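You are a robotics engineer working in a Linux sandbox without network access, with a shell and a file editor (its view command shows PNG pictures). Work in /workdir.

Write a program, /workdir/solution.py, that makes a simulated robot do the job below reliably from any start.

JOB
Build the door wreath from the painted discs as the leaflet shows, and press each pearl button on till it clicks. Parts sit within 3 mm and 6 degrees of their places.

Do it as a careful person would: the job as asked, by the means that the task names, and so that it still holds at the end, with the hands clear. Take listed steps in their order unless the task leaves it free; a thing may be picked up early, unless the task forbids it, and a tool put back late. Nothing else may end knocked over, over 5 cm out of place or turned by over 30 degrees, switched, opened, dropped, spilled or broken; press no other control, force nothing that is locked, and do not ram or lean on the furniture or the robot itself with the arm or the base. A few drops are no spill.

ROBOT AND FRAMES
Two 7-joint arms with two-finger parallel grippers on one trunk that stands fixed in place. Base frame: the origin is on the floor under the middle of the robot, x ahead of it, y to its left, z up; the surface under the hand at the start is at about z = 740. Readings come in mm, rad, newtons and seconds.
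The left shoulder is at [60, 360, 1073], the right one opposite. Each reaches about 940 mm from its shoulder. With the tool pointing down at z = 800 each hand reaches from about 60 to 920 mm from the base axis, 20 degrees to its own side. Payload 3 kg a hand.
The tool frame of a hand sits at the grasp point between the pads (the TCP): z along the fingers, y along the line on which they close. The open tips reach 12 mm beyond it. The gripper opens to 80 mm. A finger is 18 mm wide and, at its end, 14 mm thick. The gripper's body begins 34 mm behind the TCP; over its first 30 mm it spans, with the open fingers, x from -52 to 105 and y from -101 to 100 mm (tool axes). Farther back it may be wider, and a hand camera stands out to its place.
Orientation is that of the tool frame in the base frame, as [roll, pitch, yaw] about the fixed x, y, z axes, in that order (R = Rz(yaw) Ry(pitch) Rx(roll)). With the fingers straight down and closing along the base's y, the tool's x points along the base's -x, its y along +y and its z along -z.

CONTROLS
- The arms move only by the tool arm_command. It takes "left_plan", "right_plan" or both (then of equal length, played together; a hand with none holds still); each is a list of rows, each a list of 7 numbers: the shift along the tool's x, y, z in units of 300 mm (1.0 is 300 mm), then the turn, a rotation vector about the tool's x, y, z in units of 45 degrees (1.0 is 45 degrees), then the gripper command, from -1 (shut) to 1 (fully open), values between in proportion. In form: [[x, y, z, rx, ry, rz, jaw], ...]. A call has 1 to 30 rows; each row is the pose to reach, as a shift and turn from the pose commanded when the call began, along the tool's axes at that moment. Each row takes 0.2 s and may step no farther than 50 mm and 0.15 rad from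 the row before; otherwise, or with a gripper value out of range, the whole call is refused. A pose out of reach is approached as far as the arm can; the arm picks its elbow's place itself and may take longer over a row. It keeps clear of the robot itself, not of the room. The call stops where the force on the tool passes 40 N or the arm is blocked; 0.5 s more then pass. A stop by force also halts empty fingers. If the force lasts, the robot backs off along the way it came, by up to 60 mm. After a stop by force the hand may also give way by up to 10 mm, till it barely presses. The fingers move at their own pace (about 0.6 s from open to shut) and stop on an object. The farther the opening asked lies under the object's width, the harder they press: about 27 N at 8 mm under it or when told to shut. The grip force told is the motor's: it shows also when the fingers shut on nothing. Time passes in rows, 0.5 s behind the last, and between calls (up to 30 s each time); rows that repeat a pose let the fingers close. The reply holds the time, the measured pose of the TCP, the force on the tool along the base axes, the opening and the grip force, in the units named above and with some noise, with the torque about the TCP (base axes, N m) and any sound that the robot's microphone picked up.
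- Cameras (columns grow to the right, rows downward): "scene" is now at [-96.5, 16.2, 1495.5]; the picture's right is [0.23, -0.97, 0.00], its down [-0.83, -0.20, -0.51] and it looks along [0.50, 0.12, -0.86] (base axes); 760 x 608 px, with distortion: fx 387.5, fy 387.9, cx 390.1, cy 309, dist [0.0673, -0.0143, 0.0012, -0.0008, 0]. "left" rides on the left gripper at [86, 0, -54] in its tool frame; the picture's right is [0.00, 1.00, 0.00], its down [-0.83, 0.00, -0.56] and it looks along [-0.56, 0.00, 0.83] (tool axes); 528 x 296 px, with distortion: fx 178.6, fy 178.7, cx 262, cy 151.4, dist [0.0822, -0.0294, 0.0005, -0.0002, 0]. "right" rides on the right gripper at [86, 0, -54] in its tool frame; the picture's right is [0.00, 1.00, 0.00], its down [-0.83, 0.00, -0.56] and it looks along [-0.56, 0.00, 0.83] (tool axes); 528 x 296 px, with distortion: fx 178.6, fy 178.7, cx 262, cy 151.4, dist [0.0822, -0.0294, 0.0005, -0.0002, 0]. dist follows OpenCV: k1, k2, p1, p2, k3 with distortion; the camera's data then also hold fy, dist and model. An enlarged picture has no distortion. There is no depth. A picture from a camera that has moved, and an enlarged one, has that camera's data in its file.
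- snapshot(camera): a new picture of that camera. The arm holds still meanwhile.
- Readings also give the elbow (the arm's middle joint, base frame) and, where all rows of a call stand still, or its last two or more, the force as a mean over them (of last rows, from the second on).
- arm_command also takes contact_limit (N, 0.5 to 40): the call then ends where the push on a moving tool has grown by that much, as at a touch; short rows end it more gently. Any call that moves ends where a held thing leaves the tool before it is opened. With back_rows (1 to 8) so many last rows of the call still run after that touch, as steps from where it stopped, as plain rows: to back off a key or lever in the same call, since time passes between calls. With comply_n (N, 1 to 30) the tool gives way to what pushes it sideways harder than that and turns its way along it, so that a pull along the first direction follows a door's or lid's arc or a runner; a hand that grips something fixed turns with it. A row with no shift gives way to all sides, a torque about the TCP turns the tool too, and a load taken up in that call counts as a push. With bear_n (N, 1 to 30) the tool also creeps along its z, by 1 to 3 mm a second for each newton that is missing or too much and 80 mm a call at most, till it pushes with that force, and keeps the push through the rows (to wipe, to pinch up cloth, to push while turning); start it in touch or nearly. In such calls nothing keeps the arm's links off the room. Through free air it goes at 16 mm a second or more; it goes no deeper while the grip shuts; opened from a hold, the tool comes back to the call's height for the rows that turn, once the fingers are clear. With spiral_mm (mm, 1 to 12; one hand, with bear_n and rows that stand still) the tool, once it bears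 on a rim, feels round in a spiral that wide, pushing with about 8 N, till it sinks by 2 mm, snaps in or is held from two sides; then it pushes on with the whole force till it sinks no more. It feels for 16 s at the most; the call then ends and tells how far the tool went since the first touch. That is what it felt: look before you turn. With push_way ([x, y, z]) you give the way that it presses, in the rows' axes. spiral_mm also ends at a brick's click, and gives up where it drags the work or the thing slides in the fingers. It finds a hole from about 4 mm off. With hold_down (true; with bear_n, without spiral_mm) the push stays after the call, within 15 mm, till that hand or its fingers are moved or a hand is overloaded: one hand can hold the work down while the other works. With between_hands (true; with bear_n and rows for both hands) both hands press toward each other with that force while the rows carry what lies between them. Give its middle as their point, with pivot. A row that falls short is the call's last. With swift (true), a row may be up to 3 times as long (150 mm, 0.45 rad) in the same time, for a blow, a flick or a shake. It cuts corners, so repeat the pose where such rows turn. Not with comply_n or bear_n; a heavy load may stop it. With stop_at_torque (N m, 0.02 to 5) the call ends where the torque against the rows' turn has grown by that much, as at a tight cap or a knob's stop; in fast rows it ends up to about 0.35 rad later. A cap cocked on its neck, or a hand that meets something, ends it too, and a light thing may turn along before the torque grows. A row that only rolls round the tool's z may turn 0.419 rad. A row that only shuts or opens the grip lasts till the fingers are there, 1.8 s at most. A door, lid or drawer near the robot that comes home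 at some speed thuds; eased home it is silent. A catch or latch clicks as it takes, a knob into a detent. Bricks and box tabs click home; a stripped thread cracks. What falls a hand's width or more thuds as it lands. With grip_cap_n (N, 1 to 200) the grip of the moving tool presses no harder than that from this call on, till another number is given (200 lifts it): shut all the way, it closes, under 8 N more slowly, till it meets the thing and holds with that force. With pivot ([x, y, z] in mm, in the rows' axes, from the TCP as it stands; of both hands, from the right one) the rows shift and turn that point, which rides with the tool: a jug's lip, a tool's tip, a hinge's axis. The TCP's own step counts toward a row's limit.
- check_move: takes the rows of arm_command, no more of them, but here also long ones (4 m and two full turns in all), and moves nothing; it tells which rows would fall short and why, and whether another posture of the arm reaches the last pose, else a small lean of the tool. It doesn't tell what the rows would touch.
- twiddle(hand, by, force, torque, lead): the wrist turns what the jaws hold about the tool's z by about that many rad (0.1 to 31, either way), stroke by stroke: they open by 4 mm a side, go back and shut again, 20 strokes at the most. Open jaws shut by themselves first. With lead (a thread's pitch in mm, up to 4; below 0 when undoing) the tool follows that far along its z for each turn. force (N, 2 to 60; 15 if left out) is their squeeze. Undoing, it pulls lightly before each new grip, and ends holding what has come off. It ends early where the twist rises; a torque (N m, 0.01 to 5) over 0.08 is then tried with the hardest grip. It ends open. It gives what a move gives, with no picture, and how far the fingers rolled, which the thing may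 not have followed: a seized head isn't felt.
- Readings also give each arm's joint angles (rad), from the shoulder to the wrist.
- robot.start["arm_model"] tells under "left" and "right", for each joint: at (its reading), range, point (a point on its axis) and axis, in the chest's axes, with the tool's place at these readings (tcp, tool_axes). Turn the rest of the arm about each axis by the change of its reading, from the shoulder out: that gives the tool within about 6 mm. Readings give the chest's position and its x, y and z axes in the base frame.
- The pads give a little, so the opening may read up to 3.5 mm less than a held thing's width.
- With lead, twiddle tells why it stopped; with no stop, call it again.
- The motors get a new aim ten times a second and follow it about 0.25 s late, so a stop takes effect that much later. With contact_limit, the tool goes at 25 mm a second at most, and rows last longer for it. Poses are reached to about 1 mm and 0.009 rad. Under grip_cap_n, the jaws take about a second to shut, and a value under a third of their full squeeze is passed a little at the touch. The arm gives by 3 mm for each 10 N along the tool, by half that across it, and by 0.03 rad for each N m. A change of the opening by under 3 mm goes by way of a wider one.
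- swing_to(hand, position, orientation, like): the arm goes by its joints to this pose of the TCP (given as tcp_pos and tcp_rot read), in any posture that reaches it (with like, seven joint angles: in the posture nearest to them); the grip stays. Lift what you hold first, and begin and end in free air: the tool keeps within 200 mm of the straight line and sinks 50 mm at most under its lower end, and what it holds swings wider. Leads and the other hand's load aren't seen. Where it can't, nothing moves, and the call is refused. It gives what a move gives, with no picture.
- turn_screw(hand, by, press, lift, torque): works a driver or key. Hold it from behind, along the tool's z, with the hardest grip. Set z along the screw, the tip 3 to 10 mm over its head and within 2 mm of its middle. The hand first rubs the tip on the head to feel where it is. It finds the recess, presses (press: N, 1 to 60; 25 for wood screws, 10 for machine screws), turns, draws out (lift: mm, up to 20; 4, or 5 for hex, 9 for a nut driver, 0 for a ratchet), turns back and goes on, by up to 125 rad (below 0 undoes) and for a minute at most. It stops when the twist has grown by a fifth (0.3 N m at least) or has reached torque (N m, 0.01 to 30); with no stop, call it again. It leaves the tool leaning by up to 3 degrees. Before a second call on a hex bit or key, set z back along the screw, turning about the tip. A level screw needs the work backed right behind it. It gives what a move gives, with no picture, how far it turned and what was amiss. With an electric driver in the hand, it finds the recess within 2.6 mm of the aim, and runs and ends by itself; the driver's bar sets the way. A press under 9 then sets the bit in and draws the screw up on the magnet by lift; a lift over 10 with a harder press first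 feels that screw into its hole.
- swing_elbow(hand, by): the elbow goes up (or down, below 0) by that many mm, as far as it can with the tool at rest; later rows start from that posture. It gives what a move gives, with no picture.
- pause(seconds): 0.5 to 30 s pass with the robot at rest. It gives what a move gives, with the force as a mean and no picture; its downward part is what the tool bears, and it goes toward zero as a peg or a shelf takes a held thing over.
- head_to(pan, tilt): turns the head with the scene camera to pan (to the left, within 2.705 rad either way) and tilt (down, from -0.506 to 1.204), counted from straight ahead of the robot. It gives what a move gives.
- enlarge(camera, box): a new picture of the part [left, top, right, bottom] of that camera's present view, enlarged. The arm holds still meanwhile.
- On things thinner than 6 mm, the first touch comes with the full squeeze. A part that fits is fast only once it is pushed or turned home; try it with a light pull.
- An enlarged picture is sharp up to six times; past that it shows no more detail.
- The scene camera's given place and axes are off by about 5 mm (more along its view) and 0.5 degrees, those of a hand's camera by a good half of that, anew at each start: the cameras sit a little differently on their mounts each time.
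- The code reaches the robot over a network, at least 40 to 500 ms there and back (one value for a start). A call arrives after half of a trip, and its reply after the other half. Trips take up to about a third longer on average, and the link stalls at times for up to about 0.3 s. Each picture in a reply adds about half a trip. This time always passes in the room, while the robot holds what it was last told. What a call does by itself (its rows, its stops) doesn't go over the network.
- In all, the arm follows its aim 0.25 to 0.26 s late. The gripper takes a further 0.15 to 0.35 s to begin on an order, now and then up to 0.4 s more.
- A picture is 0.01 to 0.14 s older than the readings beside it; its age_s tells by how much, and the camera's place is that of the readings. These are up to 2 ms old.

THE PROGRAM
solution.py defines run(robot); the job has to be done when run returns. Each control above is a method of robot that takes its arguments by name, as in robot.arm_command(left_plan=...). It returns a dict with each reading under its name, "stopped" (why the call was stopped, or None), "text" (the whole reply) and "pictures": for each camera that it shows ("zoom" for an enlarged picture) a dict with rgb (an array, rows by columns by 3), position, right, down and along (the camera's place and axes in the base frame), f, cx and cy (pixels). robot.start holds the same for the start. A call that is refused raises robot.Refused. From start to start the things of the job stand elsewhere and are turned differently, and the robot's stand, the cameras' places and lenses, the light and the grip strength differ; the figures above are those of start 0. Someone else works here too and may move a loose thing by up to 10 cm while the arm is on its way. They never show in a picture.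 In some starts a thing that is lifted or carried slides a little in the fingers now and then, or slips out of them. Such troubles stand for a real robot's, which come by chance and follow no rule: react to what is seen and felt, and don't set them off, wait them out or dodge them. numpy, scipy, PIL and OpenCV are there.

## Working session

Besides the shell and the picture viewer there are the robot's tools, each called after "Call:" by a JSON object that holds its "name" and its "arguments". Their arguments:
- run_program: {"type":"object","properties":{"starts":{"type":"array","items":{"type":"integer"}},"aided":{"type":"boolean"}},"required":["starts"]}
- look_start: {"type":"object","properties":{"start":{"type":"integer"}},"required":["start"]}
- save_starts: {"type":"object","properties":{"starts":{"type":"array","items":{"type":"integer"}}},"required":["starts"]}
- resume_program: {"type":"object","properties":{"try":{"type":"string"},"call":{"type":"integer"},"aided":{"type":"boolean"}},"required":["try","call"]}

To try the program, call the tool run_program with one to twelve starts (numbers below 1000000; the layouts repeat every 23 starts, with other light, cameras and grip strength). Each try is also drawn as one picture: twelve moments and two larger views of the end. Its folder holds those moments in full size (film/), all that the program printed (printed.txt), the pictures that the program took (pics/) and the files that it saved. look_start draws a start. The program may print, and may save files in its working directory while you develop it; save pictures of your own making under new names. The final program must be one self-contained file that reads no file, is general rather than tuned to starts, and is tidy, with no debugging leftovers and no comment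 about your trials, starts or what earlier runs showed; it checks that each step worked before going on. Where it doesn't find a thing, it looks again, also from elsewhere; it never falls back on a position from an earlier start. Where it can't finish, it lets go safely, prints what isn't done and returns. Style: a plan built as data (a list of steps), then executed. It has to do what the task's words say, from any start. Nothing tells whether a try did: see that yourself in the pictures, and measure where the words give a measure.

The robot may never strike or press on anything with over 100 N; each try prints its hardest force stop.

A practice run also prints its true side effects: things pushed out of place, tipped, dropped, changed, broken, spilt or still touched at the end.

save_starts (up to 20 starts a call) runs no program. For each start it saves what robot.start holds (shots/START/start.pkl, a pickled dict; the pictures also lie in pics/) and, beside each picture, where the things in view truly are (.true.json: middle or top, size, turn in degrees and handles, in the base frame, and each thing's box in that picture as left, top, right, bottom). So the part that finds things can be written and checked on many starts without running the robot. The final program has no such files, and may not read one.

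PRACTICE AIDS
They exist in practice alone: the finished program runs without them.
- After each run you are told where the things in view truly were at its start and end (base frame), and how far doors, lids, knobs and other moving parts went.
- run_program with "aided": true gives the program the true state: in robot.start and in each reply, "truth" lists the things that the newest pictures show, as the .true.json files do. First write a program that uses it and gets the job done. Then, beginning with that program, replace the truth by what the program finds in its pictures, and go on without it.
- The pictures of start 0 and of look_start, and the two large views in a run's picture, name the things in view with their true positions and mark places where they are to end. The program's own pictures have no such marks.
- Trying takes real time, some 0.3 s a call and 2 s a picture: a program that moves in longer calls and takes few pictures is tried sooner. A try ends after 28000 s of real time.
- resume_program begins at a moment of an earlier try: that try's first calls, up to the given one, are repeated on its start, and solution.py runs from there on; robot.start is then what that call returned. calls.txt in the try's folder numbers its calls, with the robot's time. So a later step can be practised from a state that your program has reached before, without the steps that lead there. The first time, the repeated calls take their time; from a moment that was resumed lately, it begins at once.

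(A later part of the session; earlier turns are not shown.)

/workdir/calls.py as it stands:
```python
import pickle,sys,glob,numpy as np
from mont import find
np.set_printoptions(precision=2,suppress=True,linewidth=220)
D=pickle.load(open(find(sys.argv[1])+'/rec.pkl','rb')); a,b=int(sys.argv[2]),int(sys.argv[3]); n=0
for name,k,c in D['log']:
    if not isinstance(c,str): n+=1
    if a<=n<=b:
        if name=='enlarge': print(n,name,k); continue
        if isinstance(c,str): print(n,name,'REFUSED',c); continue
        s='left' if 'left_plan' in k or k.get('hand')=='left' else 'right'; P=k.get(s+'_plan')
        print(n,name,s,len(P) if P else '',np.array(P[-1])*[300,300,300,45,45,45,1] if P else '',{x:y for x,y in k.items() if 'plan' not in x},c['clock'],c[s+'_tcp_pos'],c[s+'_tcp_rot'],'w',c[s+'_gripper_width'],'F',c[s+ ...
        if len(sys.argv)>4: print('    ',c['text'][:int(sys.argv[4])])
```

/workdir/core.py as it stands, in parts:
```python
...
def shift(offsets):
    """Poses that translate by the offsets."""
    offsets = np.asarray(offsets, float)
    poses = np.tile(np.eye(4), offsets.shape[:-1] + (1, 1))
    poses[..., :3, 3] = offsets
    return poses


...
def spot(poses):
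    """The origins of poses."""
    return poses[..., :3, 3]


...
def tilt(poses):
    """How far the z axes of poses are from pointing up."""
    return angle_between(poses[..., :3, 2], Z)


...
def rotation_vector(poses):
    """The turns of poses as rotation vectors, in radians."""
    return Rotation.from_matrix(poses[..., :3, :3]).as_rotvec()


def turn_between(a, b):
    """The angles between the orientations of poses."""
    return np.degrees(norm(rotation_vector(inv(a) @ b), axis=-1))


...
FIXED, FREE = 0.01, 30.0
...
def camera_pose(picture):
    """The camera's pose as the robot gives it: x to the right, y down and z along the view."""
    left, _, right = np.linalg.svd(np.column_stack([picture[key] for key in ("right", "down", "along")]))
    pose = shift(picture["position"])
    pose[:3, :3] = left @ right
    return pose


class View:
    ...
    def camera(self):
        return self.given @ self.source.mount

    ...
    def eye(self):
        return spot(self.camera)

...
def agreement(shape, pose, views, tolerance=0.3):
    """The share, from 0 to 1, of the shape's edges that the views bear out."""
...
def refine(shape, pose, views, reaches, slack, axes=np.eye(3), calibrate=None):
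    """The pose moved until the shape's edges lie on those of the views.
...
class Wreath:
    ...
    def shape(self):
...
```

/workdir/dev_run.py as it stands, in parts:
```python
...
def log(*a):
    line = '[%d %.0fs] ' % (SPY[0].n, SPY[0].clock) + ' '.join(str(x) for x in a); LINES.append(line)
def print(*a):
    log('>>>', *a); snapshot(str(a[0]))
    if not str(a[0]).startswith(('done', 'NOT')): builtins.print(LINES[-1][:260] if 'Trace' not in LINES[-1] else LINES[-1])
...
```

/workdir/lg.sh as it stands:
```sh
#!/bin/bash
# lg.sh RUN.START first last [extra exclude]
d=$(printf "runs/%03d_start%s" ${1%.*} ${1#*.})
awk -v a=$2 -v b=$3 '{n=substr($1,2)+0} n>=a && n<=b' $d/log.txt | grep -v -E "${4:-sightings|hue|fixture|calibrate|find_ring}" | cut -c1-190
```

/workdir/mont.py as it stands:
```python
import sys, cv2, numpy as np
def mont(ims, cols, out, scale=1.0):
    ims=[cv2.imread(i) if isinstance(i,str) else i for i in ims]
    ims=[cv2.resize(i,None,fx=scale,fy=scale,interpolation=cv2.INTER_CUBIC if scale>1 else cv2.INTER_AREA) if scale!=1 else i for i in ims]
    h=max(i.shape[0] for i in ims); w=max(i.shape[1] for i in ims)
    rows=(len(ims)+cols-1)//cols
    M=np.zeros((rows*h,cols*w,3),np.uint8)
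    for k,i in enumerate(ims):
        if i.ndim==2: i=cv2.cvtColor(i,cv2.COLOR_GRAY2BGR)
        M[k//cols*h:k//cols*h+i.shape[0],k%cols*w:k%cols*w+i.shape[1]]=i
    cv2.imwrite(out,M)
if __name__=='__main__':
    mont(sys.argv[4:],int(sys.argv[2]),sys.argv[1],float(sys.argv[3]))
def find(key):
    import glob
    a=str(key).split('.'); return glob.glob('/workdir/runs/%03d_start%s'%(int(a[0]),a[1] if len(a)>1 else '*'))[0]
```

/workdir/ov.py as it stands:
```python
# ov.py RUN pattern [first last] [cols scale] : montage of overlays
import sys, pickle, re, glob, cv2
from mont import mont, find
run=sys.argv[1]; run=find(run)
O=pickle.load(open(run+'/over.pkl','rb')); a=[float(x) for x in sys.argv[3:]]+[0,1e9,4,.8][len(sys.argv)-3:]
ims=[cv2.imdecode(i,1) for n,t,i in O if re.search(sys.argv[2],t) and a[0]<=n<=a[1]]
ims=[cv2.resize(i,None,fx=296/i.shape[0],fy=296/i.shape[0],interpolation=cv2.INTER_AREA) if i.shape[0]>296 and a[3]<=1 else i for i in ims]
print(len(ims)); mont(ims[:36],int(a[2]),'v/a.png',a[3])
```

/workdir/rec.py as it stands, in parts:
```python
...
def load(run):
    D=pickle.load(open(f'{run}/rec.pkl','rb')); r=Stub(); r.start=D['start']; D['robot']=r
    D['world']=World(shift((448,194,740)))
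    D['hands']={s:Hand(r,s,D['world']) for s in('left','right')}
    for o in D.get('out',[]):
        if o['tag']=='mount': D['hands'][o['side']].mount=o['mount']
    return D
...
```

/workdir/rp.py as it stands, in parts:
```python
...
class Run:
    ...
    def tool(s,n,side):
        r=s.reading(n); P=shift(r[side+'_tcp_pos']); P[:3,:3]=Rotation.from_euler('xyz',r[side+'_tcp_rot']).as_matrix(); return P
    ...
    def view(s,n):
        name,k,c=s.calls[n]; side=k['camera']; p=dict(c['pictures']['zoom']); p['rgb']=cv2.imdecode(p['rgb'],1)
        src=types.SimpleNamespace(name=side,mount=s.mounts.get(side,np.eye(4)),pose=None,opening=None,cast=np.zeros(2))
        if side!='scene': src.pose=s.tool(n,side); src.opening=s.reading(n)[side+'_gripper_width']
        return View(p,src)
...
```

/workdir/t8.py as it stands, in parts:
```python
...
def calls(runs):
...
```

```bash
cd /workdir && python3 - <<'E'
import pickle,cv2,re,glob,numpy as np
from mont import mont
ims=[]
for s in range(8):
    O=pickle.load(open(f'runs/012_start{s}/over.pkl','rb'))
    for n,t,i in O:
        if 'sightings pearl' in t:
            f=float(t.split()[-1]); ims.append((f,s,n,i))
ims.sort(key=lambda x:x[0]); print(len(ims), np.histogram([i[0] for i in ims],np.arange(0,1.01,.05))[0])
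sel=[i for i in ims if .42<=i[0]<.66]; print(len(sel))
sel=[sel[k] for k in np.linspace(0,len(sel)-1,40).astype(int)]
out=[]
for f,s,n,i in sel:
    im=cv2.imdecode(i,1); h,w=im.shape[:2]; c=im[h//2-110:h//2+110,w//2-110:w//2+110].copy(); cv2.putText(c,f'{s}:{n} {f}',(2,16),0,.55,(0,0,255),2); out.append(c)
mont(out,8,'v/a.png',.9)
E
python3 -c "
import subprocess,shutil
shutil.copy('/workdir/v/a.png','/workdir/v/b.png')"; python3 ov.py 12.7 'pearl' 626 667 4 .8
```

```text
289 [ 0  1  0  5 12 23 48 46 29  1  8 18 30 26 27 12  3  0  0  0]
78
13
```

View /workdir/v/b.png

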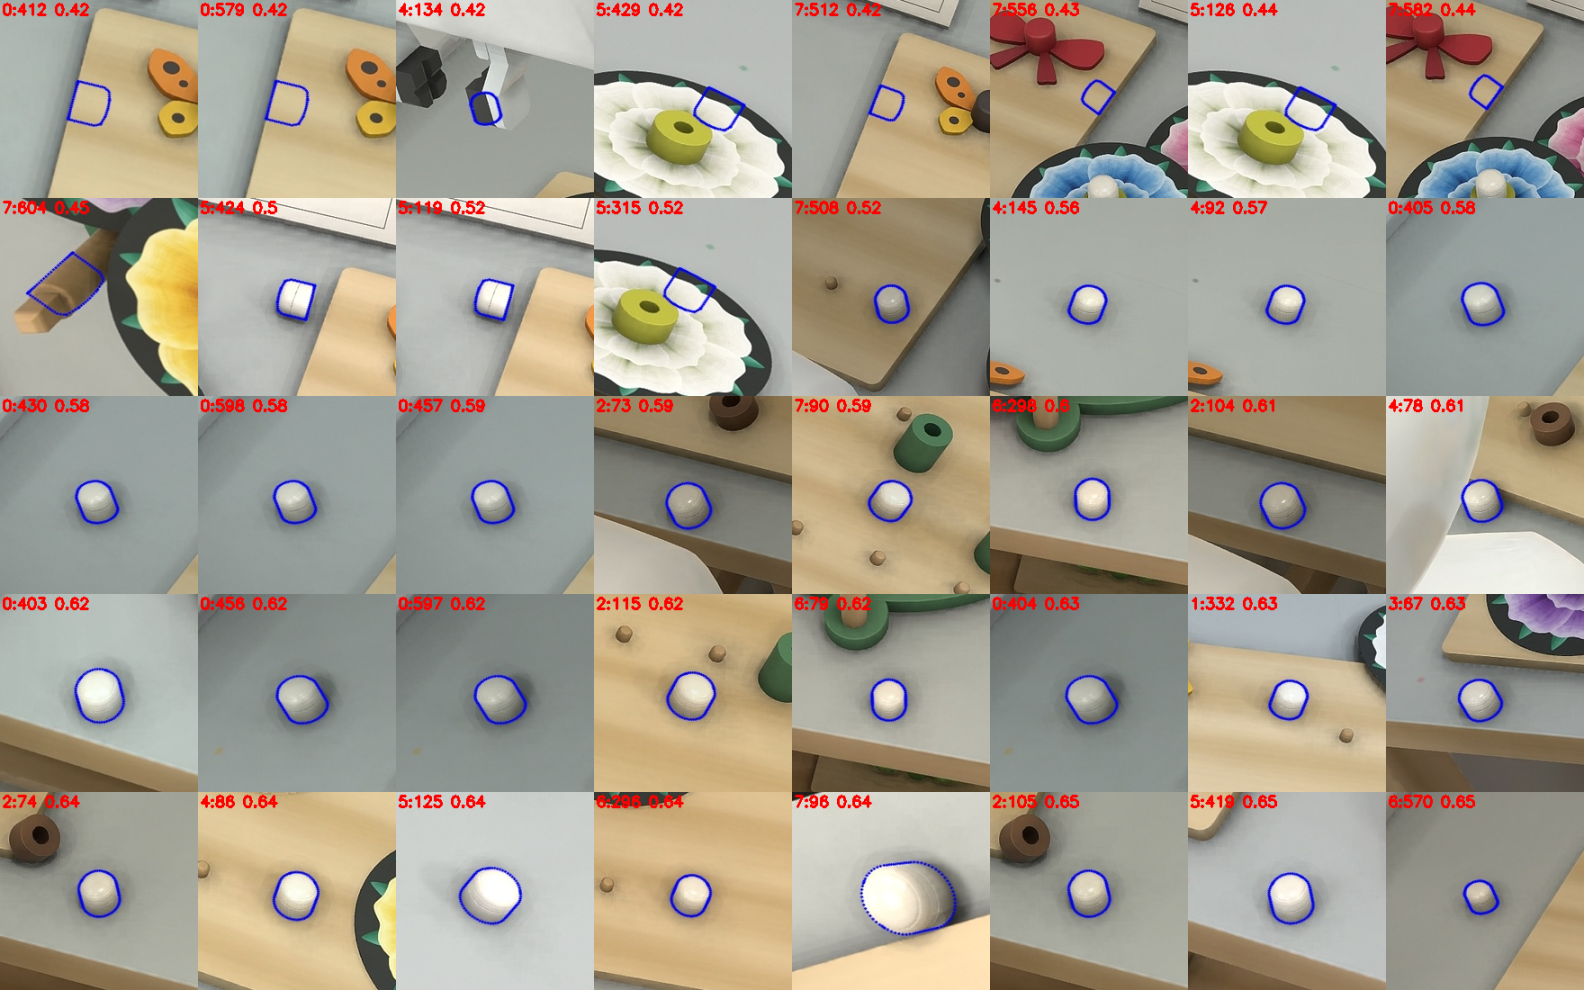

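View /workdir/v/a.png

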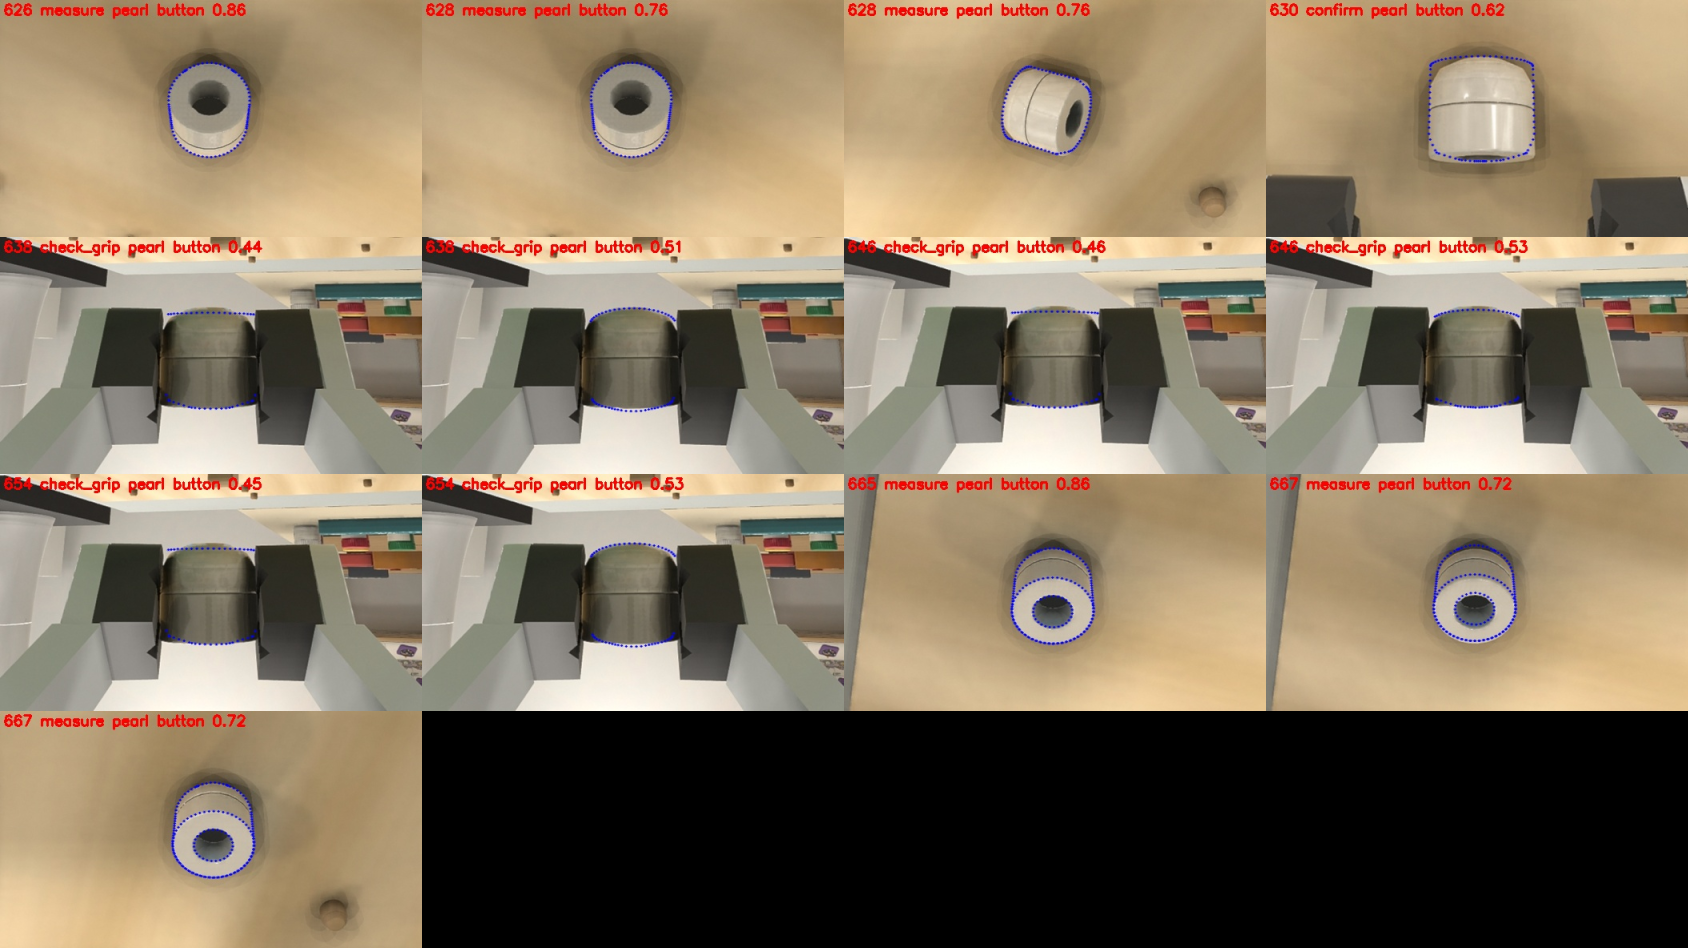

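```bash
cd /workdir && ./lg.sh 12.0 385 396; python3 calls.py 12.0 391 396 | cut -c1-420; echo; ./lg.sh 12.2 432 442; python3 calls.py 12.2 435 443 | cut -c1-300; echo; ./lg.sh 12.1 615 632;  python3 calls.py 12.1 622 629 | cut -c1-300
```

```text
[385 620s]    check_grip yellow disc was [-0.2 -0.   8.4] moved [-0.8 -0.3 -0.1] turned [ 0.1  0.2 -0. ] fit 0.71 w 25.2 TRUE moved [-1.1 -1.   0.2] tilt 0 (0)
[385 620s]    check_grip yellow disc was [-0.2 -0.   8.4] moved [-0.9 -0.3 -0. ] turned [ 0.1  0.2 -0. ] fit 0.71 w 25.2 TRUE moved [-1.1 -1.   0.2] tilt 0 (0)
[385 620s] slide_on left [ 536.4  143.8  797.1 -164.    -0.     0.1]
[388 626s]    touch left 0.7 off [-0.2 -0.2  0.7] limit 4 force [-0.5, 0.1, 0.3] (0.0 cpu)
[389 628s]    touch left 1.6 off [-0.1 -0.1  1.6] limit 4 force [0.5, 0.0, 0.3] (0.0 cpu)
[392 632s]    track_wreath  moved [-0.3 -0.5  0. ] turn 0.1 fit 0.49
[393 632s]    seat_gap yellow disc moved [ 0.5 -0.7  0.4] turn 0.3 fit 0.67
[393 632s] >>> done: picture 5, yellow disc at -30 degrees from the hanger
[393 632s]    choose pearl button at [265.  304.7 748. ] tilt 0: right direct True cost 3.1 width 18 play 5.5 tool [265.  304.7 754.  -65.4  -0.   -0. ] (1.4 cpu)
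[395 645s] REFUSED swing_to it found no way there; nothing moved
[395 645s] >>> picture 6, pearl button at 150 degrees from the hanger: it found no way there; nothing moved
[395 645s] survey 
391 arm_command left 6 [  0.     0.06 -35.    -0.    -0.     0.    -0.1 ] {} 631.9 [536.1, 144.1, 832.5] [3.14, 0.0, -0.147] w 35.6 F [-0.4, -0.5, -0.1] J [0.162, 0.358, 0.246, 2.316, -0.18, 0.485, -2.735] E [241.2, 309.0, 1341.2] 
392 enlarge {'camera': 'left', 'box': [0, 0, 528, 296]}
393 enlarge {'camera': 'left', 'box': [56, 60, 458, 286]}
394 arm_command left 29 [-195.38 -320.65 -260.86    0.01   -0.14  171.58   -0.1 ] {} 640.6 [390.8, 490.2, 1093.5] [-3.142, 0.002, -3.138] w 35.6 F [0.0, 0.3, -0.7] J [-0.471, -0.627, 0.086, 2.604, 0.054, 1.162, -0.421] E [-41.6, 297.5, 1374.8] 
395 arm_command right 20 [112.68 748.07 244.44   0.07   0.04  39.1   -0.11] {} 645.4 [275.6, 256.5, 848.4] [3.14, -0.002, 2.466] w 35.5 F [-0.7, 0.1, 0.1] J [1.031, 0.616, 0.22, 1.805, -0.185, 0.738, 2.025] E [170.1, -135.9, 1283.9] 
395 swing_to REFUSED it found no way there; nothing moved
396 arm_command right 20 [-557.92 -509.93 -244.99    0.03   -0.02  -38.94   -0.11] {} 650.2 [389.6, -491.3, 1091.4] [3.141, 0.0, -3.14] w 35.5 F [0.7, 0.4, 0.4] J [0.223, -0.726, -0.525, 2.595, -0.363, 1.223, -0.058] E [-83.7, -432.8, 1357.5] 

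[432 625s]    touch left -0.3 off [-1.1  0.1 -0.3] limit 6 force [0.4, -0.3, -0.3] (0.0 cpu)
[435 629s]    pick width 25.7 held [-1.2  0.   8.7] lean 0 (0.1 cpu)
[437 632s]    check_peg  moved [0.3 0.7 0. ] turn 0.0 fit 0.73
[438 632s]    check_grip blue disc was [-1.2  0.   8.7] moved [-0.   0.5 -0.6] turned [-0.1  0.3  0. ] fit 0.61 w 25.7 TRUE moved [ 0.8 -0.1 -0.1] tilt 0 (0)
[438 632s]    check_grip blue disc was [-1.2  0.   8.7] moved [ 0.1  0.7 -0.6] turned [-0.1  0.3 -0. ] fit 0.65 w 25.7 TRUE moved [ 0.8 -0.1 -0.1] tilt 0 (0)
[438 632s] put_down right
[439 635s] >>> picture 5, blue disc at 90 degrees from the hanger: the right hand did not arrive: the arm fell short
[440 636s] put_down right
[441 637s] >>> picture 5, blue disc at 90 degrees from the hanger: the right hand did not arrive: the arm fell short
[442 638s] put_down right
435 arm_command right 5 [  0.05   0.01 -30.    -0.     0.    -0.    -1.  ] {} 628.8 [502.8, -63.1, 809.1] [3.14, -0.002, -2.227] w 25.7 F [0.4, 0.0, -0.5] J [0.447, 0.429, 0.131, 2.269, -0.12, 0.452, -0.241] E [241.2, -260.6, 1325.2] 
436 arm_command right 15 [-288.66  127.74  -31.2    -0.18   -0.11   88.48   -1.  ] {} 632.4 [577.9, 243.0, 839.6] [-3.142, -0.005, 2.508] w 25.7 F [0.6, -0.9, -0.7] J [0.906, 1.155, -0.094, 0.833, 0.099, 1.157, 1.461] E [263.3, -109.2, 1122.2] 
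437 enlarge {'camera': 'right', 'box': [146, 4, 374, 132]}
438 enlarge {'camera': 'right', 'box': [78, 92, 442, 296]}
439 arm_command right 13 [ -80.44  -38.48 -230.58    0.02   -0.03    1.48   -1.  ] {} 635.2 [577.1, 240.5, 1013.4] [3.14, -0.005, 2.508] w 25.7 F [-0.1, -0.1, -0.4] J [0.881, 1.124, -0.089, 0.443, 0.086, 1.576, 1.478] E [269.5, -118.5, 1135.8] 
440 arm_command right 1 [-0.  0.  0.  0. -0. -0. -1.] {} 635.9 [577.0, 240.6, 1013.0] [3.14, -0.005, 2.508] w 25.7 F [0.4, -0.2, -0.4] J [0.881, 1.124, -0.089, 0.443, 0.086, 1.574, 1.478] E [269.5, -118.5, 1135.8] 
441 arm_command right 29 [-388.29 -190.57  230.71    0.21   -0.23  -51.3    -1.  ] {} 636.9 [575.3, 239.1, 1021.6] [-3.142, -0.005, 2.508] w 25.7 F [0.2, 0.0, 0.6] J [0.883, 1.11, -0.089, 0.445, 0.084, 1.588, 1.478] E [268.3, -118.4, 1138.9] 
442 arm_command right 1 [ 0.  0.  0.  0.  0. -0. -1.] {} 637.7 [575.4, 239.2, 1021.8] [-3.142, -0.005, 2.508] w 25.7 F [-0.2, 0.3, -0.8] J [0.883, 1.11, -0.089, 0.445, 0.084, 1.588, 1.478] E [268.3, -118.4, 1138.9] 
443 arm_command right 29 [-414.74 -222.42  239.14   -0.11   -0.28   53.7    -1.  ] {} 654.0 [779.9, -183.0, 781.5] [3.136, -0.003, 1.572] w 25.7 F [1.1, 0.4, -0.5] J [0.412, 1.004, -0.234, 1.3, 0.262, 0.862, 1.681] E [352.0, -255.0, 1176.6] 

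[615 1000s]    seat_gap pearl button moved [0.3 0.1 0.9] turn 0.2 fit 0.85
[615 1000s] >>> done: picture 6, pearl button at -30 degrees from the hanger
[615 1000s]    choose butterfly at [ 700.6 -140.3  758. ] tilt 0: right direct True cost 3.5 width 20.9 play 5.5 tool [ 700.6 -140.3  767.7   -3.9   -0.    -0. ] (1.3 cpu)
[618 1010s]    measure butterfly right 1 [ 699.8 -140.3  758. ] tilt 0 fit 0.78 TRUE wooden butterfly err [ 0.8 -3.3  0. ] tilt 0
[618 1010s]    choose butterfly at [ 699.8 -140.3  758. ] tilt 0: right direct True cost 2.6 width 20.9 play 5.5 tool [ 699.8 -140.3  767.7  -41.5    0.    -0. ] (1.1 cpu)
[620 1015s]    confirm butterfly moved [-0.1  0.2  0. ] turn 0.1 fit 0.61
[622 1019s]    touch left -0.4 off [ 1.5 -0.3 -0.4] limit 6 force [0.6, -0.2, 0.0] (0.0 cpu)
[625 1023s]    pick width 19.9 held [ 1.5 -0.   9.3] lean 0 (0.1 cpu)
[625 1023s] recover right
[629 1034s] >>> picture 7, butterfly at -60 degrees from the hanger: the right hand found no way
[630 1037s] put_down right
[632 1046s]    touch left 4.0 off [-0.7 -0.1  4. ] limit 3 force [-0.1, 1.1, -1.0] (0.0 cpu)
622 arm_command right 8 [ 0.23  0.07 23.28  0.05 -0.04  0.02 -0.2 ] {'contact_limit': 6} 1018.7 [701.2, -140.4, 767.3] [-3.136, 0.0, 2.749] w 32.2 F [0.6, -0.2, 0.0] J [0.363, 0.829, -0.035, 1.649, 0.035, 0.667, 0.703] E [334.1, -260.3, 1225.1] 
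623 arm_command right 1 [ 0. -0.  0.  0. -0.  0. -1.] {} 1020.0 [701.2, -140.5, 767.3] [-3.136, 0.0, 2.749] w 19.9 F [-0.5, -0.1, 0.1] J [0.363, 0.827, -0.035, 1.649, 0.035, 0.667, 0.703] E [334.1, -260.3, 1225.1] 
624 arm_command right 4 [ -0.    -0.03 -14.     0.    -0.    -0.    -1.  ] {} 1021.5 [701.2, -140.6, 781.1] [-3.136, 0.001, 2.749] w 19.9 F [0.6, -0.7, 0.2] J [0.363, 0.799, -0.037, 1.662, 0.035, 0.684, 0.705] E [325.1, -261.6, 1233.8] 
625 arm_command right 5 [ -0.01  -0.1  -30.     0.    -0.    -0.    -1.  ] {} 1023.1 [700.2, -140.7, 811.2] [-3.136, 0.0, 2.749] w 19.9 F [-0.4, -0.2, 0.2] J [0.365, 0.737, -0.038, 1.682, 0.033, 0.726, 0.705] E [316.0, -264.2, 1251.3] 
626 arm_command right 8 [  -0.02   -0.41 -108.64    0.     -0.     -0.     -1.  ] {} 1027.6 [701.4, -139.4, 920.3] [-3.136, 0.0, 2.749] w 19.9 F [0.7, -0.2, 0.2] J [0.37, 0.557, -0.044, 1.674, 0.024, 0.913, 0.71] E [282.4, -274.6, 1298.4] 
627 swing_to right   {'hand': 'right', 'position': [639.7677759100754, -229.45773610516648, 1016.9092389140687], 'orientation': [3.1229989623272862, -0.011017731197174863, 2.878990585279195], 'like': [0.224, 0.191, -0.008333333333333331, 1.9653333333333334, 0.02766666666666667, 0.9866666666666667, 0
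628 swing_to right   {'hand': 'right', 'position': [546.2679194751636, -304.4510913191103, 1075.5801315414635], 'orientation': [3.119593684159282, -0.005458837079850953, 3.014668289175029], 'like': [0.07800000000000001, -0.17500000000000004, 0.027333333333333334, 2.256666666666667, 0.031333333333333
629 swing_to right   {'hand': 'right', 'position': [439.0489809267265, -359.4527522033136, 1091.3692219950476], 'orientation': [-3.140969338110761, -5.098796297664521e-05, -3.1403023196728217], 'like': [-0.068, -0.541, 0.063, 2.548, 0.035, 1.134, -0.03]} 1033.7 [439.1, -359.8, 1091.2] [3.138, 0.002,
```

```bash
cd /workdir && ./lg.sh 12.5 10 36 'sightings|hue|fixture'; ./lg.sh 12.5 278 290; ./lg.sh 12.6 268 310; ./lg.sh 12.2 80 89; ./lg.sh 12.1 298 345
```

```text
[11 11s]    find_ring  [546.3 242.9 740. ] yaw 0.0 fit 0.78
[22 19s]    calibrate blue disc [545.3  -3.6 738.9] yaw -8.4 fit 0.92
[24 22s]    calibrate blue disc [551.9  -5.2 741.7] yaw -8.2 fit 0.89
[26 26s]    calibrate blue disc [544.7 -12.2 742.9] yaw -6.9 fit 0.91
[28 28s]    calibrate blue disc [542.2 -11.4 742.7] yaw -8.9 fit 0.90
[32 33s]    calibrate blue disc [543.1 -11.4 742.8] yaw -9.4 fit 0.90
[34 37s]    calibrate blue disc [539.2   0.  743.3] yaw -7.1 fit 0.90
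[34 37s] >>> picture 2, short spacer at 150 degrees from the hanger: the left camera's looks at the blue disc disagree
[34 37s] survey 
[279 359s]    track_wreath  moved [0.2 0.4 0. ] turn 0.3 fit 0.48
[280 359s]    seat_gap violet disc moved [-0.1 -0.1  0.4] turn 0.3 fit 0.62
[280 359s] >>> done: picture 3, violet disc at -90 degrees from the hanger
[280 359s]    choose tall spacer at [752.3  -6.4 757.2] tilt 1: left direct True cost 3.0 width 21.8 play 5.5 tool [752.   -6.4 769.2 -68.2  -0.1  -1.2] (2.9 cpu)
[282 365s]    measure tall spacer left 1 [753.3  -5.8 754. ] tilt 0 fit 0.74 TRUE tall spacer err [0.3 0.2 0. ] tilt 0
[284 370s]    measure tall spacer left 2 [753.4  -5.7 754. ] tilt 0 fit 0.73 TRUE tall spacer err [0.4 0.3 0. ] tilt 0
[284 370s]    choose tall spacer at [753.4  -5.7 754. ] tilt 0: left direct True cost 3.9 width 21.8 play 5.5 tool [752.2  -5.9 763.9  35.4   0.9  -6.9] (1.1 cpu)
[286 374s]    confirm tall spacer moved [0.3 0.4 0. ] turn 0.0 fit 0.62
[288 378s]    touch left -0.0 off [-0.3 -0.2 -0. ] limit 6 force [0.2, -0.4, -0.2] (0.0 cpu)
[289 380s] >>> picture 4, tall spacer at -150 degrees from the hanger: the fingers did not close well on the tall spacer
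[268 417s]    touch left -0.1 off [ 0.7 -0.1 -0.1] limit 6 force [-1.3, 0.9, 0.2] (0.0 cpu)
[269 421s]    touch left 2.0 off [0.6 0.7 2. ] limit 4 force [-0.6, 0.4, 0.2] (0.0 cpu)
[272 424s]    track_wreath  moved [-0.5  0.6  0. ] turn 0.4 fit 0.55
[273 424s]    seat_gap tall spacer moved [1.3 1.  1.6] turn 0.2 fit 0.56
[273 424s] >>> done: picture 4, tall spacer at 90 degrees from the hanger
[273 424s]    choose tall spacer at [ 608.4 -358.8  754. ] tilt 0: right direct True cost 2.6 width 21.8 play 5.5 tool [ 608.4 -358.8  766.   -45.1    0.    -0. ] (2.2 cpu)
[277 433s]    measure tall spacer right 1 [ 608.1 -358.9  754. ] tilt 0 fit 0.73 TRUE tall spacer err [ 0.1 -0.9  0. ] tilt 0
[277 433s]    choose tall spacer at [ 608.1 -358.9  754. ] tilt 0: None (7.6 cpu)
[277 433s]    choose tall spacer at [ 608.1 -358.9  754. ] tilt 0: None (7.1 cpu)
[277 433s] >>> picture 4, tall spacer at -30 degrees from the hanger: no tall spacer can be gripped
[277 433s] survey 
[277 433s] recover right
[84 72s]    survey missing [] (16.2 cpu)
[84 72s]    choose short spacer at [365.1 469.7 755.2] tilt 0: left direct True cost 3.7 width 21.8 play 5.5 tool [365.1 469.7 763.2 -19.8   0.   -0. ] (0.7 cpu)
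[86 88s]    measure short spacer left 1 [366.  471.  755.2] tilt 0 fit 0.68 TRUE short spacer err [ 0.  -1.   0.2] tilt 0
[86 88s]    choose short spacer at [366.  471.  755.2] tilt 0: left direct True cost 2.9 width 21.8 play 5.5 tool [366.  471.  763.2  -4.9  -0.   -0. ] (0.8 cpu)
[88 92s]    confirm short spacer moved [ 2.3  1.  -0. ] turn 0.0 fit 0.12
[88 92s] >>> picture 2, short spacer at 150 degrees from the hanger: the short spacer has moved
[88 92s] survey 
[301 474s]    confirm tall spacer moved [-1. -0. -0.] turn 0.0 fit 0.74
[303 479s]    touch left -0.2 off [ 0.1  0.2 -0.2] limit 6 force [1.0, 0.6, 1.0] (0.0 cpu)
[306 483s]    pick width 20.2 held [-4.  -0.   9.8] lean 62 (0.1 cpu)
[306 483s] put_down left
[307 488s] STOPPED stopped in row 20 (left hand): the held thing left the tool; the commanded pose is now the measured one
[307 488s] >>> picture 4, tall spacer at -30 degrees from the hanger: the left hand did not arrive: stopped in row 20 (left hand): the held thing left the tool; the commanded pose is now the
[310 492s] survey 
[334 501s]    survey missing [] (10.1 cpu)
[334 501s]    choose tall spacer at [ 395.2 -104.3  760. ] tilt 90: right direct True cost 18.4 width 21.8 play 5.5 tool [ 402.1 -107.9  770.1  -63.9   25.9   49.7] (1.0 cpu)
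[336 521s]    measure tall spacer right 1 [ 396.2 -103.6  760. ] tilt 90 fit 0.76 TRUE tall spacer err [ 1.2 -0.6  1. ] tilt 90
[338 525s]    measure tall spacer right 2 [ 396.  -103.7  760. ] tilt 90 fit 0.66 TRUE tall spacer err [ 1.  -0.7  1. ] tilt 90
[338 525s]    choose tall spacer at [ 396.  -103.7  760. ] tilt 90: right direct True cost 18.7 width 21.8 play 5.5 tool [ 402.8 -107.3  770.1  -64.4   26.2   49.5] (0.5 cpu)
[340 532s]    confirm tall spacer moved [ 1.2 -0.  -0. ] turn 0.0 fit 0.84
[342 536s]    touch left -0.8 off [-0.  -0.1 -0.8] limit 6 force [0.8, -0.2, 0.3] (0.0 cpu)
[345 541s]    pick width 19.7 held [-3.1  0.  11.6] lean 34 (0.1 cpu)
```

```bash
cd /workdir && python3 calls.py 12.5 287 291 | cut -c1-200; for s in 0 1 2 3 4 5 6 7; do grep -h -E "calibrate (left|right)" runs/012_start$s/log.txt | cut -c1-170; done; python3 - <<'E'
import re,glob,numpy as np
W={}
for f in glob.glob('runs/012_start*/log.txt'):
    k=None
    for l in open(f):
        m=re.search(r'choose (\w+ \w+|\w+) at .* width ([\d.]+)',l)
        if m: k=(m[1].split()[-1],m[2])
        m=re.search(r'pick width ([\d.]+)',l)
        if m: W.setdefault(k,[]).append(float(m[1]))
for k,v in W.items(): print(k,len(v),np.percentile(v,[0,10,50,90,100]))
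E
```

```text
287 arm_command left 3 [ 0.97  0.1  10.39 -0.02 -0.03  0.05 -0.18] {} 375.4 [751.2, -5.6, 797.1] [-3.14, 0.12, -3.007] w 33.1 F [-0.4, -0.2, -0.7] J [0.651, 1.075, -0.234, 1.145, 0.175, 0.845, 0.572] 
288 arm_command left 12 [ 3.79 -0.01 33.58 -0.02 -0.03  0.05 -0.18] {'contact_limit': 6} 378.4 [752.2, -5.7, 763.9] [-3.14, 0.12, -3.007] w 33.1 F [0.2, -0.4, -0.2] J [0.639, 1.15, -0.223, 1.093, 0.17
289 arm_command left 1 [ 0.  0.  0.  0.  0.  0. -1.] {} 379.5 [752.3, -5.7, 763.9] [-3.14, 0.12, -3.007] w 0.0 F [1.1, -0.2, 0.2] J [0.639, 1.15, -0.223, 1.093, 0.176, 0.82, 0.576] E [328.3, 184.3, 11
290 arm_command left 1 [-0.    0.    0.    0.    0.    0.   -0.72] {} 380.7 [752.3, -5.7, 763.9] [-3.14, 0.12, -3.007] w 10.7 F [0.4, -0.9, 0.0] J [0.639, 1.15, -0.223, 1.093, 0.176, 0.82, 0.576] E [3
291 arm_command left 6 [ -4.22  -0.03 -34.74   0.    -0.     0.    -0.72] {} 382.5 [751.9, -5.0, 798.3] [-3.14, 0.12, -3.007] w 10.7 F [0.8, 0.7, -0.1] J [0.648, 1.073, -0.229, 1.145, 0.168, 0.846, 0.
[33 40s]    calibrate left [ 3.8  1.8 -3.5] [ 0.3 -0.   0.3] TRUE pink flower disc err [ 0.3 -0.4  0.2] tilt 0 (0.8 cpu)
[56 77s]    calibrate right [ 1.5 -1.1 -2.7] [ 0.1 -0.   0.1] TRUE white flower disc err [-0.4  0.9  0.2] tilt 0 (0.7 cpu)
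[32 40s]    calibrate left [ 0.1  0.2 -3.2] [-0.   0.2 -0.3] TRUE pink flower disc err [-0.6  0.9  0.2] tilt 0 (0.7 cpu)
[57 82s]    calibrate right [2.7 0.7 1.6] [ 0.  -0.1 -0.1] TRUE blue flower disc err [ 0.6 -1.   0.2] tilt 0 (7.7 cpu)
[35 38s]    calibrate left [-0.5 -1.3 -1.6] [-0.   0.2 -0.1] TRUE pink flower disc err [ 0.1 -0.5  0.2] tilt 0 (0.7 cpu)
[57 68s]    calibrate right [-0.  -2.2 -0.5] [0.1 0.  0. ] TRUE white flower disc err [-0.   0.7  0.2] tilt 0 (1.1 cpu)
[32 35s]    calibrate left [-0.8  1.3 -2. ] [-0.5 -0.2 -0.1] TRUE pink flower disc err [ 0.1 -0.3  0.2] tilt 0 (0.7 cpu)
[49 66s]    calibrate right [ 1.  -0.5  0.5] [ 0.2  0.1 -0.2] TRUE blue flower disc err [0.1 0.7 0.2] tilt 0 (0.9 cpu)
[33 55s]    calibrate left [ 0.8  1.9 -5.3] [-0.3 -0.3 -0.3] TRUE blue flower disc err [0.  0.6 0.2] tilt 0 (0.8 cpu)
[63 108s]    calibrate right [-1.2 -1.4  3.8] [-0.3 -0.  -0.4] TRUE yellow flower disc err [-0.7 -0.2  0.2] tilt 0 (1.0 cpu)
[59 70s]    calibrate left [-1.  -0.2 -9.9] [-0.3 -0.   0. ] TRUE pink flower disc err [0.7 0.2 0.2] tilt 0 (0.7 cpu)
[96 113s]    calibrate right [-0.5  2.3  2.2] [0.1 0.3 0.2] TRUE yellow flower disc err [-0.9  0.4  0.2] tilt 0 (1.4 cpu)
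[32 39s]    calibrate left [ 0.3  0.8 -5.1] [ 0.2 -0.  -0.1] TRUE pink flower disc err [-0.7  0.5  0.2] tilt 0 (0.8 cpu)
[51 74s]    calibrate right [ 0.4 -1.3 -1.3] [-0.1 -0.2  0.7] TRUE white flower disc err [ 0.7 -0.   0.2] tilt 0 (0.8 cpu)
[33 40s]    calibrate left [0.8 0.4 1.3] [ 0.   0.1 -0.2] TRUE blue flower disc err [-0.2 -0.3  0.2] tilt 0 (0.7 cpu)
[64 86s]    calibrate right [-0.7  0.1  4.1] [-0.1  0.3 -0.1] TRUE yellow flower disc err [0.3 1.5 0.2] tilt 0 (1.1 cpu)
('spacer', '21.8') 49 [19.6 19.8 20.7 21.2 21.4]
('disc', '26.8') 45 [24.2  24.54 25.7  26.26 26.5 ]
('button', '18') 53 [16.4  16.8  17.   17.28 17.6 ]
('butterfly', '20.9') 7 [19.6  19.72 19.9  20.24 20.3 ]
('bow', '20.9') 7 [19.7  19.76 19.9  20.14 20.2 ]
```

```bash
cd /workdir && cat > /tmp/c.py <<'E'
import sys; sys.path.insert(0,'/workdir')
from rp import *
def replay(key, ns, side):
    r=Run(key); true=r.mounts[side].copy(); r.mounts[side]=np.eye(4)
    views=[r.view(n) for n in ns]; src=views[0].source
    for v in views: v.source=src
    F=[f for f in r.fits if f[0]=='calibrate' and f[2][0] in ns]; seen=[spot(f[4]) for f in F]; pose=F[0][4]; shape=RED.shape; slack=(FREE,FREE,FREE,5,5,FREE)
    system = np.vstack([np.c_[np.eye(3), -view.camera[:3, :3]] for view in views] + [np.eye(3, 6, 3) / 5])
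    solution = np.linalg.lstsq(system, np.r_[np.ravel(seen), 0, 0, 0], rcond=None)[0]; print(solution, spot(true))
    src.mount=shift(solution[3:]); pose = shift(solution[:3] - spot(pose)) @ pose
    pose = refine(shape, pose, views, (3, 3, 2, 2, 1.5, 1, 1, 0.7), slack, calibrate=src)
    print(spot(pose),tilt(pose),spot(src.mount),np.degrees(rotation_vector(src.mount)),[round(agreement(shape,pose,[v],.4),2) for v in views])
r=Run('12.5'); print([(f[2]) for f in r.fits if f[0]=='calibrate'])
replay('12.5',[22,24,26,28,32,34],'left')
for s in range(8):
    r=Run(f'12.{s}'); ns=[f[2][0] for f in r.fits if f[0]=='calibrate'][-12:]
    replay(f'12.{s}',ns[:6],'left'); replay(f'12.{s}',ns[6:],'right')
E
python3 /tmp/c.py
```

```text
[[22], [24], [26], [28], [32], [34], [49], [51], [53], [55], [57], [59], [62], [66], [84], [86], [94], [96]]
[545.35  -4.63 747.91  -1.04  -0.21  -8.87] [-1.03 -0.2  -9.88]
[545.64  -4.62 748.33] 0.21314740588706493 [-0.89 -0.75 -9.25] [-0.29 -0.04  0.1 ] [np.float64(0.91), np.float64(0.85), np.float64(0.88), np.float64(0.83), np.float64(0.86), np.float64(0.39)]
[456.05 439.49 747.49   3.69   0.1   -2.33] [ 3.78  1.85 -3.45]
[456.27 439.56 748.61] 0.012119013610641275 [ 3.8   1.14 -3.02] [ 0.13 -0.04  0.29] [np.float64(0.91), np.float64(0.83), np.float64(0.87), np.float64(0.85), np.float64(0.67), np.float64(0.85)]
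[ 558.6  -189.17  748.71    1.4    -1.66   -2.51] [ 1.52 -1.1  -2.74]
[ 558.55 -189.15  748.63] 0.019861215502270803 [ 1.32 -1.6  -2.34] [ 0.07  0.04 -0.02] [np.float64(0.89), np.float64(0.88), np.float64(0.89), np.float64(0.83), np.float64(0.85), np.float64(0.87)]
[555.35 390.71 748.2    0.4   -0.11  -2.38] [ 0.09  0.21 -3.22]
[555.44 390.96 749.38] 0.07778863072788766 [ 0.04  0.3  -3.38] [-0.01  0.18 -0.33] [np.float64(0.89), np.float64(0.87), np.float64(0.82), np.float64(0.86), np.float64(0.88), np.float64(0.54)]
[ 555.21 -119.92  748.63    2.02    0.13    1.95] [2.65 0.7  1.55]
[ 555.43 -119.91  748.62] 0.21035364480737892 [ 2.37 -0.    1.98] [-0.08 -0.05 -0.08] [np.float64(0.9), np.float64(0.85), np.float64(0.88), np.float64(0.88), np.float64(0.9), np.float64(0.87)]
[506.05 430.6  748.91  -0.09  -1.36  -1.38] [-0.55 -1.32 -1.55]
[506.08 430.53 749.19] 0.09286301260356869 [-0.53 -1.32 -1.54] [-0.04  0.15 -0.09] [np.float64(0.88), np.float64(0.86), np.float64(0.87), np.float64(0.86), np.float64(0.89), np.float64(0.88)]
[ 607.94 -191.01  748.68    0.25   -3.05   -0.22] [-0.03 -2.24 -0.48]
[ 607.97 -191.31  749.12] 0.0735566424239027 [ 0.   -2.37 -0.42] [0.12 0.02 0.01] [np.float64(0.83), np.float64(0.83), np.float64(0.84), np.float64(0.74), np.float64(0.88), np.float64(0.84)]
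[605.71 339.6  748.24  -1.36   2.04  -0.92] [-0.83  1.28 -1.96]
[605.81 339.66 748.07] 0.12320382027768342 [-1.33  0.22 -1.01] [-0.59 -0.02 -0.11] [np.float64(0.89), np.float64(0.85), np.float64(0.88), np.float64(0.8), np.float64(0.88), np.float64(0.87)]
[ 605.04 -138.34  748.53    1.31   -1.48    0.97] [ 1.04 -0.55  0.54]
[ 605.03 -138.37  748.81] 0.09738443909775843 [ 1.17 -0.96  0.83] [ 0.14  0.06 -0.11] [np.float64(0.88), np.float64(0.86), np.float64(0.82), np.float64(0.85), np.float64(0.89), np.float64(0.87)]
[555.8   40.66 749.07  -0.21   2.43  -5.15] [ 0.76  1.85 -5.26]
[555.97  40.56 748.47] 0.1794045930648119 [ 0.48  1.2  -4.82] [-0.34 -0.21 -0.43] [np.float64(0.88), np.float64(0.85), np.float64(0.83), np.float64(0.83), np.float64(0.85), np.float64(0.86)]
[452.54 -90.17 749.24  -1.3   -0.33   3.85] [-1.23 -1.37  3.82]
[452.17 -90.31 748.66] 0.07648606783019714 [-1.17 -1.97  4.22] [-0.43 -0.08 -0.37] [np.float64(0.88), np.float64(0.84), np.float64(0.78), np.float64(0.78), np.float64(0.85), np.float64(0.78)]
[556.56 490.29 747.27  -1.05  -0.64  -8.49] [-1.03 -0.2  -9.88]
[556.66 490.17 748.11] 0.021649235749593675 [-1.14 -1.3  -9.11] [-0.35  0.03  0.04] [np.float64(0.83), np.float64(0.85), np.float64(0.87), np.float64(0.72), np.float64(0.8), np.float64(0.85)]
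[ 434.92 -129.5   748.98    0.22    1.64    2.14] [-0.53  2.25  2.16]
[ 435.11 -129.65  749.19] 0.14429729054723955 [-0.53  2.25  2.17] [0.13 0.25 0.23] [np.float64(0.84), np.float64(0.78), np.float64(0.78), np.float64(0.78), np.float64(0.83), np.float64(0.8)]
[505.3  390.48 748.79   0.16  -0.16  -4.97] [ 0.29  0.8  -5.07]
[505.33 390.49 749.1 ] 0.12502885928561955 [ 0.26  0.71 -5.  ] [ 0.23 -0.01 -0.08] [np.float64(0.83), np.float64(0.83), np.float64(0.84), np.float64(0.84), np.float64(0.81), np.float64(0.84)]
[ 609.52 -239.93  747.74   -0.14   -1.76   -0.42] [ 0.36 -1.31 -1.34]
[ 609.73 -239.96  748.89] 0.0655851815978337 [ 0.18 -1.54 -1.14] [-0.16 -0.17  0.69] [np.float64(0.83), np.float64(0.85), np.float64(0.84), np.float64(0.81), np.float64(0.81), np.float64(0.85)]
[455.84 -10.3  748.66   0.95   0.07   1.72] [0.82 0.35 1.27]
[455.75 -10.4  748.59] 0.14481268719470752 [ 0.83 -0.34  1.73] [-0.12  0.04 -0.17] [np.float64(0.92), np.float64(0.85), np.float64(0.82), np.float64(0.85), np.float64(0.89), np.float64(0.81)]
[ 313.62 -197.23  749.74    0.29    0.65    3.42] [-0.73  0.1   4.05]
[ 313.39 -197.41  749.58] 0.07433272517432313 [-0.67  0.46  3.72] [-0.02  0.3  -0.13] [np.float64(0.83), np.float64(0.79), np.float64(0.79), np.float64(0.72), np.float64(0.68), np.float64(0.81)]
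```

```bash
cd /workdir && cat > /tmp/c2.py <<'E'
import sys; sys.path.insert(0,'/workdir')
from rp import *
D=[]
for s in (0,1,3,5,7):
    r=Run(f'12.{s}'); cal=[f[2][0] for f in r.fits if f[0]=='calibrate']
    for n,c in enumerate(r.calls):
        if c and c[0]=='enlarge' and c[1]['camera']!='scene' and r.calls[n-1][0]!='enlarge':
            side=c[1]['camera']; p=c[2]['pictures']['zoom']
            st=r.start; P=shift(st[side+'_tcp_pos']); P[:3,:3]=Rotation.from_euler('xyz',st[side+'_tcp_rot']).as_matrix(); lens=inv(P)@camera_pose(st['pictures'][side])
            T=camera_pose(p)@inv(lens); R=r.tool(n,side); d=norm(spot(T)-spot(R)); a=turn_between(T,R); D.append((d,a,r.calls[n-1][0]=='swing_to'))
            if n in cal and (d>.4 or a>.2): print(s,n,cal.index(n)%6,'%.2f %.2f age %.2f'%(d,a,p['age_s']),r.calls[n-1][0])
D=np.array(D); print(len(D),np.percentile(D[:,:2],[50,90,97,100],axis=0), D[D[:,2]>0][:,:2].max(0))
E
python3 /tmp/c2.py; python3 calls.py 12.5 32 35 | cut -c1-300; python3 ov.py 12.5 calibrate 32 34 2 1.4
```

```text
0 23 0 0.42 0.05 age 0.01 arm_command
0 25 1 0.83 0.06 age 0.04 arm_command
0 27 2 0.45 0.03 age 0.03 arm_command
0 29 3 1.27 0.06 age 0.02 arm_command
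0 31 4 0.86 0.10 age 0.02 arm_command
0 33 5 1.18 0.08 age 0.02 arm_command
0 36 0 0.64 0.05 age 0.03 arm_command
0 38 1 1.26 0.07 age 0.02 arm_command
0 40 2 1.25 0.03 age 0.04 arm_command
0 42 3 1.73 0.14 age 0.04 arm_command
0 44 4 1.09 0.06 age 0.03 arm_command
0 56 5 2.02 0.08 age 0.01 arm_command
1 22 0 0.46 0.07 age 0.04 arm_command
1 24 1 1.07 0.12 age 0.02 arm_command
1 26 2 1.41 0.08 age 0.03 arm_command
1 28 3 1.24 0.13 age 0.04 arm_command
1 30 4 1.02 0.10 age 0.03 arm_command
1 32 5 0.99 0.09 age 0.04 arm_command
1 39 1 1.37 0.12 age 0.03 arm_command
1 43 3 1.15 0.08 age 0.03 arm_command
1 45 4 1.30 0.09 age 0.03 arm_command
1 57 5 1.82 0.10 age 0.04 arm_command
3 22 0 0.40 0.06 age 0.03 arm_command
3 24 1 0.73 0.15 age 0.05 arm_command
3 26 2 1.03 0.17 age 0.06 arm_command
3 28 3 1.11 0.25 age 0.04 arm_command
3 30 4 0.99 0.19 age 0.05 arm_command
3 32 5 0.71 0.16 age 0.04 arm_command
3 35 0 0.57 0.15 age 0.03 arm_command
3 37 1 1.41 0.17 age 0.03 arm_command
3 39 2 0.99 0.08 age 0.03 arm_command
3 41 3 1.06 0.11 age 0.05 arm_command
3 43 4 1.52 0.09 age 0.05 arm_command
3 49 5 1.06 0.09 age 0.03 arm_command
5 22 0 0.54 0.10 age 0.02 arm_command
5 24 1 0.50 0.05 age 0.04 arm_command
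5 26 2 1.42 0.19 age 0.02 arm_command
5 28 3 1.16 0.13 age 0.04 arm_command
5 32 4 1.19 0.16 age 0.02 swing_to
5 34 5 1.35 0.12 age 0.04 arm_command
5 49 0 0.41 0.10 age 0.04 arm_command
5 51 1 1.31 0.09 age 0.03 arm_command
5 53 2 1.39 0.15 age 0.04 arm_command
5 55 3 1.32 0.10 age 0.04 arm_command
5 57 4 1.25 0.12 age 0.03 arm_command
5 59 5 1.05 0.05 age 0.03 arm_command
5 66 1 0.79 0.06 age 0.03 arm_command
5 84 2 1.43 0.15 age 0.04 arm_command
5 86 3 1.52 0.15 age 0.04 arm_command
5 94 4 0.73 0.07 age 0.03 arm_command
5 96 5 0.71 0.01 age 0.02 arm_command
7 23 0 0.64 0.05 age 0.03 arm_command
7 25 1 0.71 0.10 age 0.05 arm_command
7 27 2 0.54 0.12 age 0.04 arm_command
7 29 3 0.64 0.12 age 0.03 arm_command
7 33 5 0.63 0.05 age 0.03 arm_command
7 42 1 1.96 0.12 age 0.04 arm_command
7 47 2 1.59 0.12 age 0.04 arm_command
7 54 3 1.96 0.12 age 0.04 swing_to
7 59 4 0.60 0.13 age 0.05 arm_command
7 64 5 0.47 0.16 age 0.03 arm_command
576 [[0.87 0.09]
 [1.47 0.17]
 [1.78 0.21]
 [2.53 0.49]] [1.96 0.16]
32 enlarge {'camera': 'left', 'box': [163, 0, 528, 205]}
33 arm_command left 18 [ 16.15 135.59  35.29  35.69   0.09  98.78   0.99] {} 37.3 [579.1, -37.4, 825.6] [3.14, 0.345, -0.778] w 79.7 F [0.0, -1.0, 0.2] J [0.37, 0.876, 0.393, 1.405, -0.344, 1.278, -3.075] E [319.7, 226.1, 1218.5] 
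34 enlarge {'camera': 'left', 'box': [138, 81, 384, 218]}
35 arm_command left 29 [-486.2  -208.22  -69.87   25.55    1.83  169.85    0.99] {} 44.0 [417.0, 416.5, 1054.0] [3.133, -0.044, 2.51] w 79.7 F [0.1, 0.1, -0.1] J [-0.197, -0.55, 0.054, 2.648, -0.01, 1.066, -0.778] E [-31.4, 334.1, 1387.0] 
2
```

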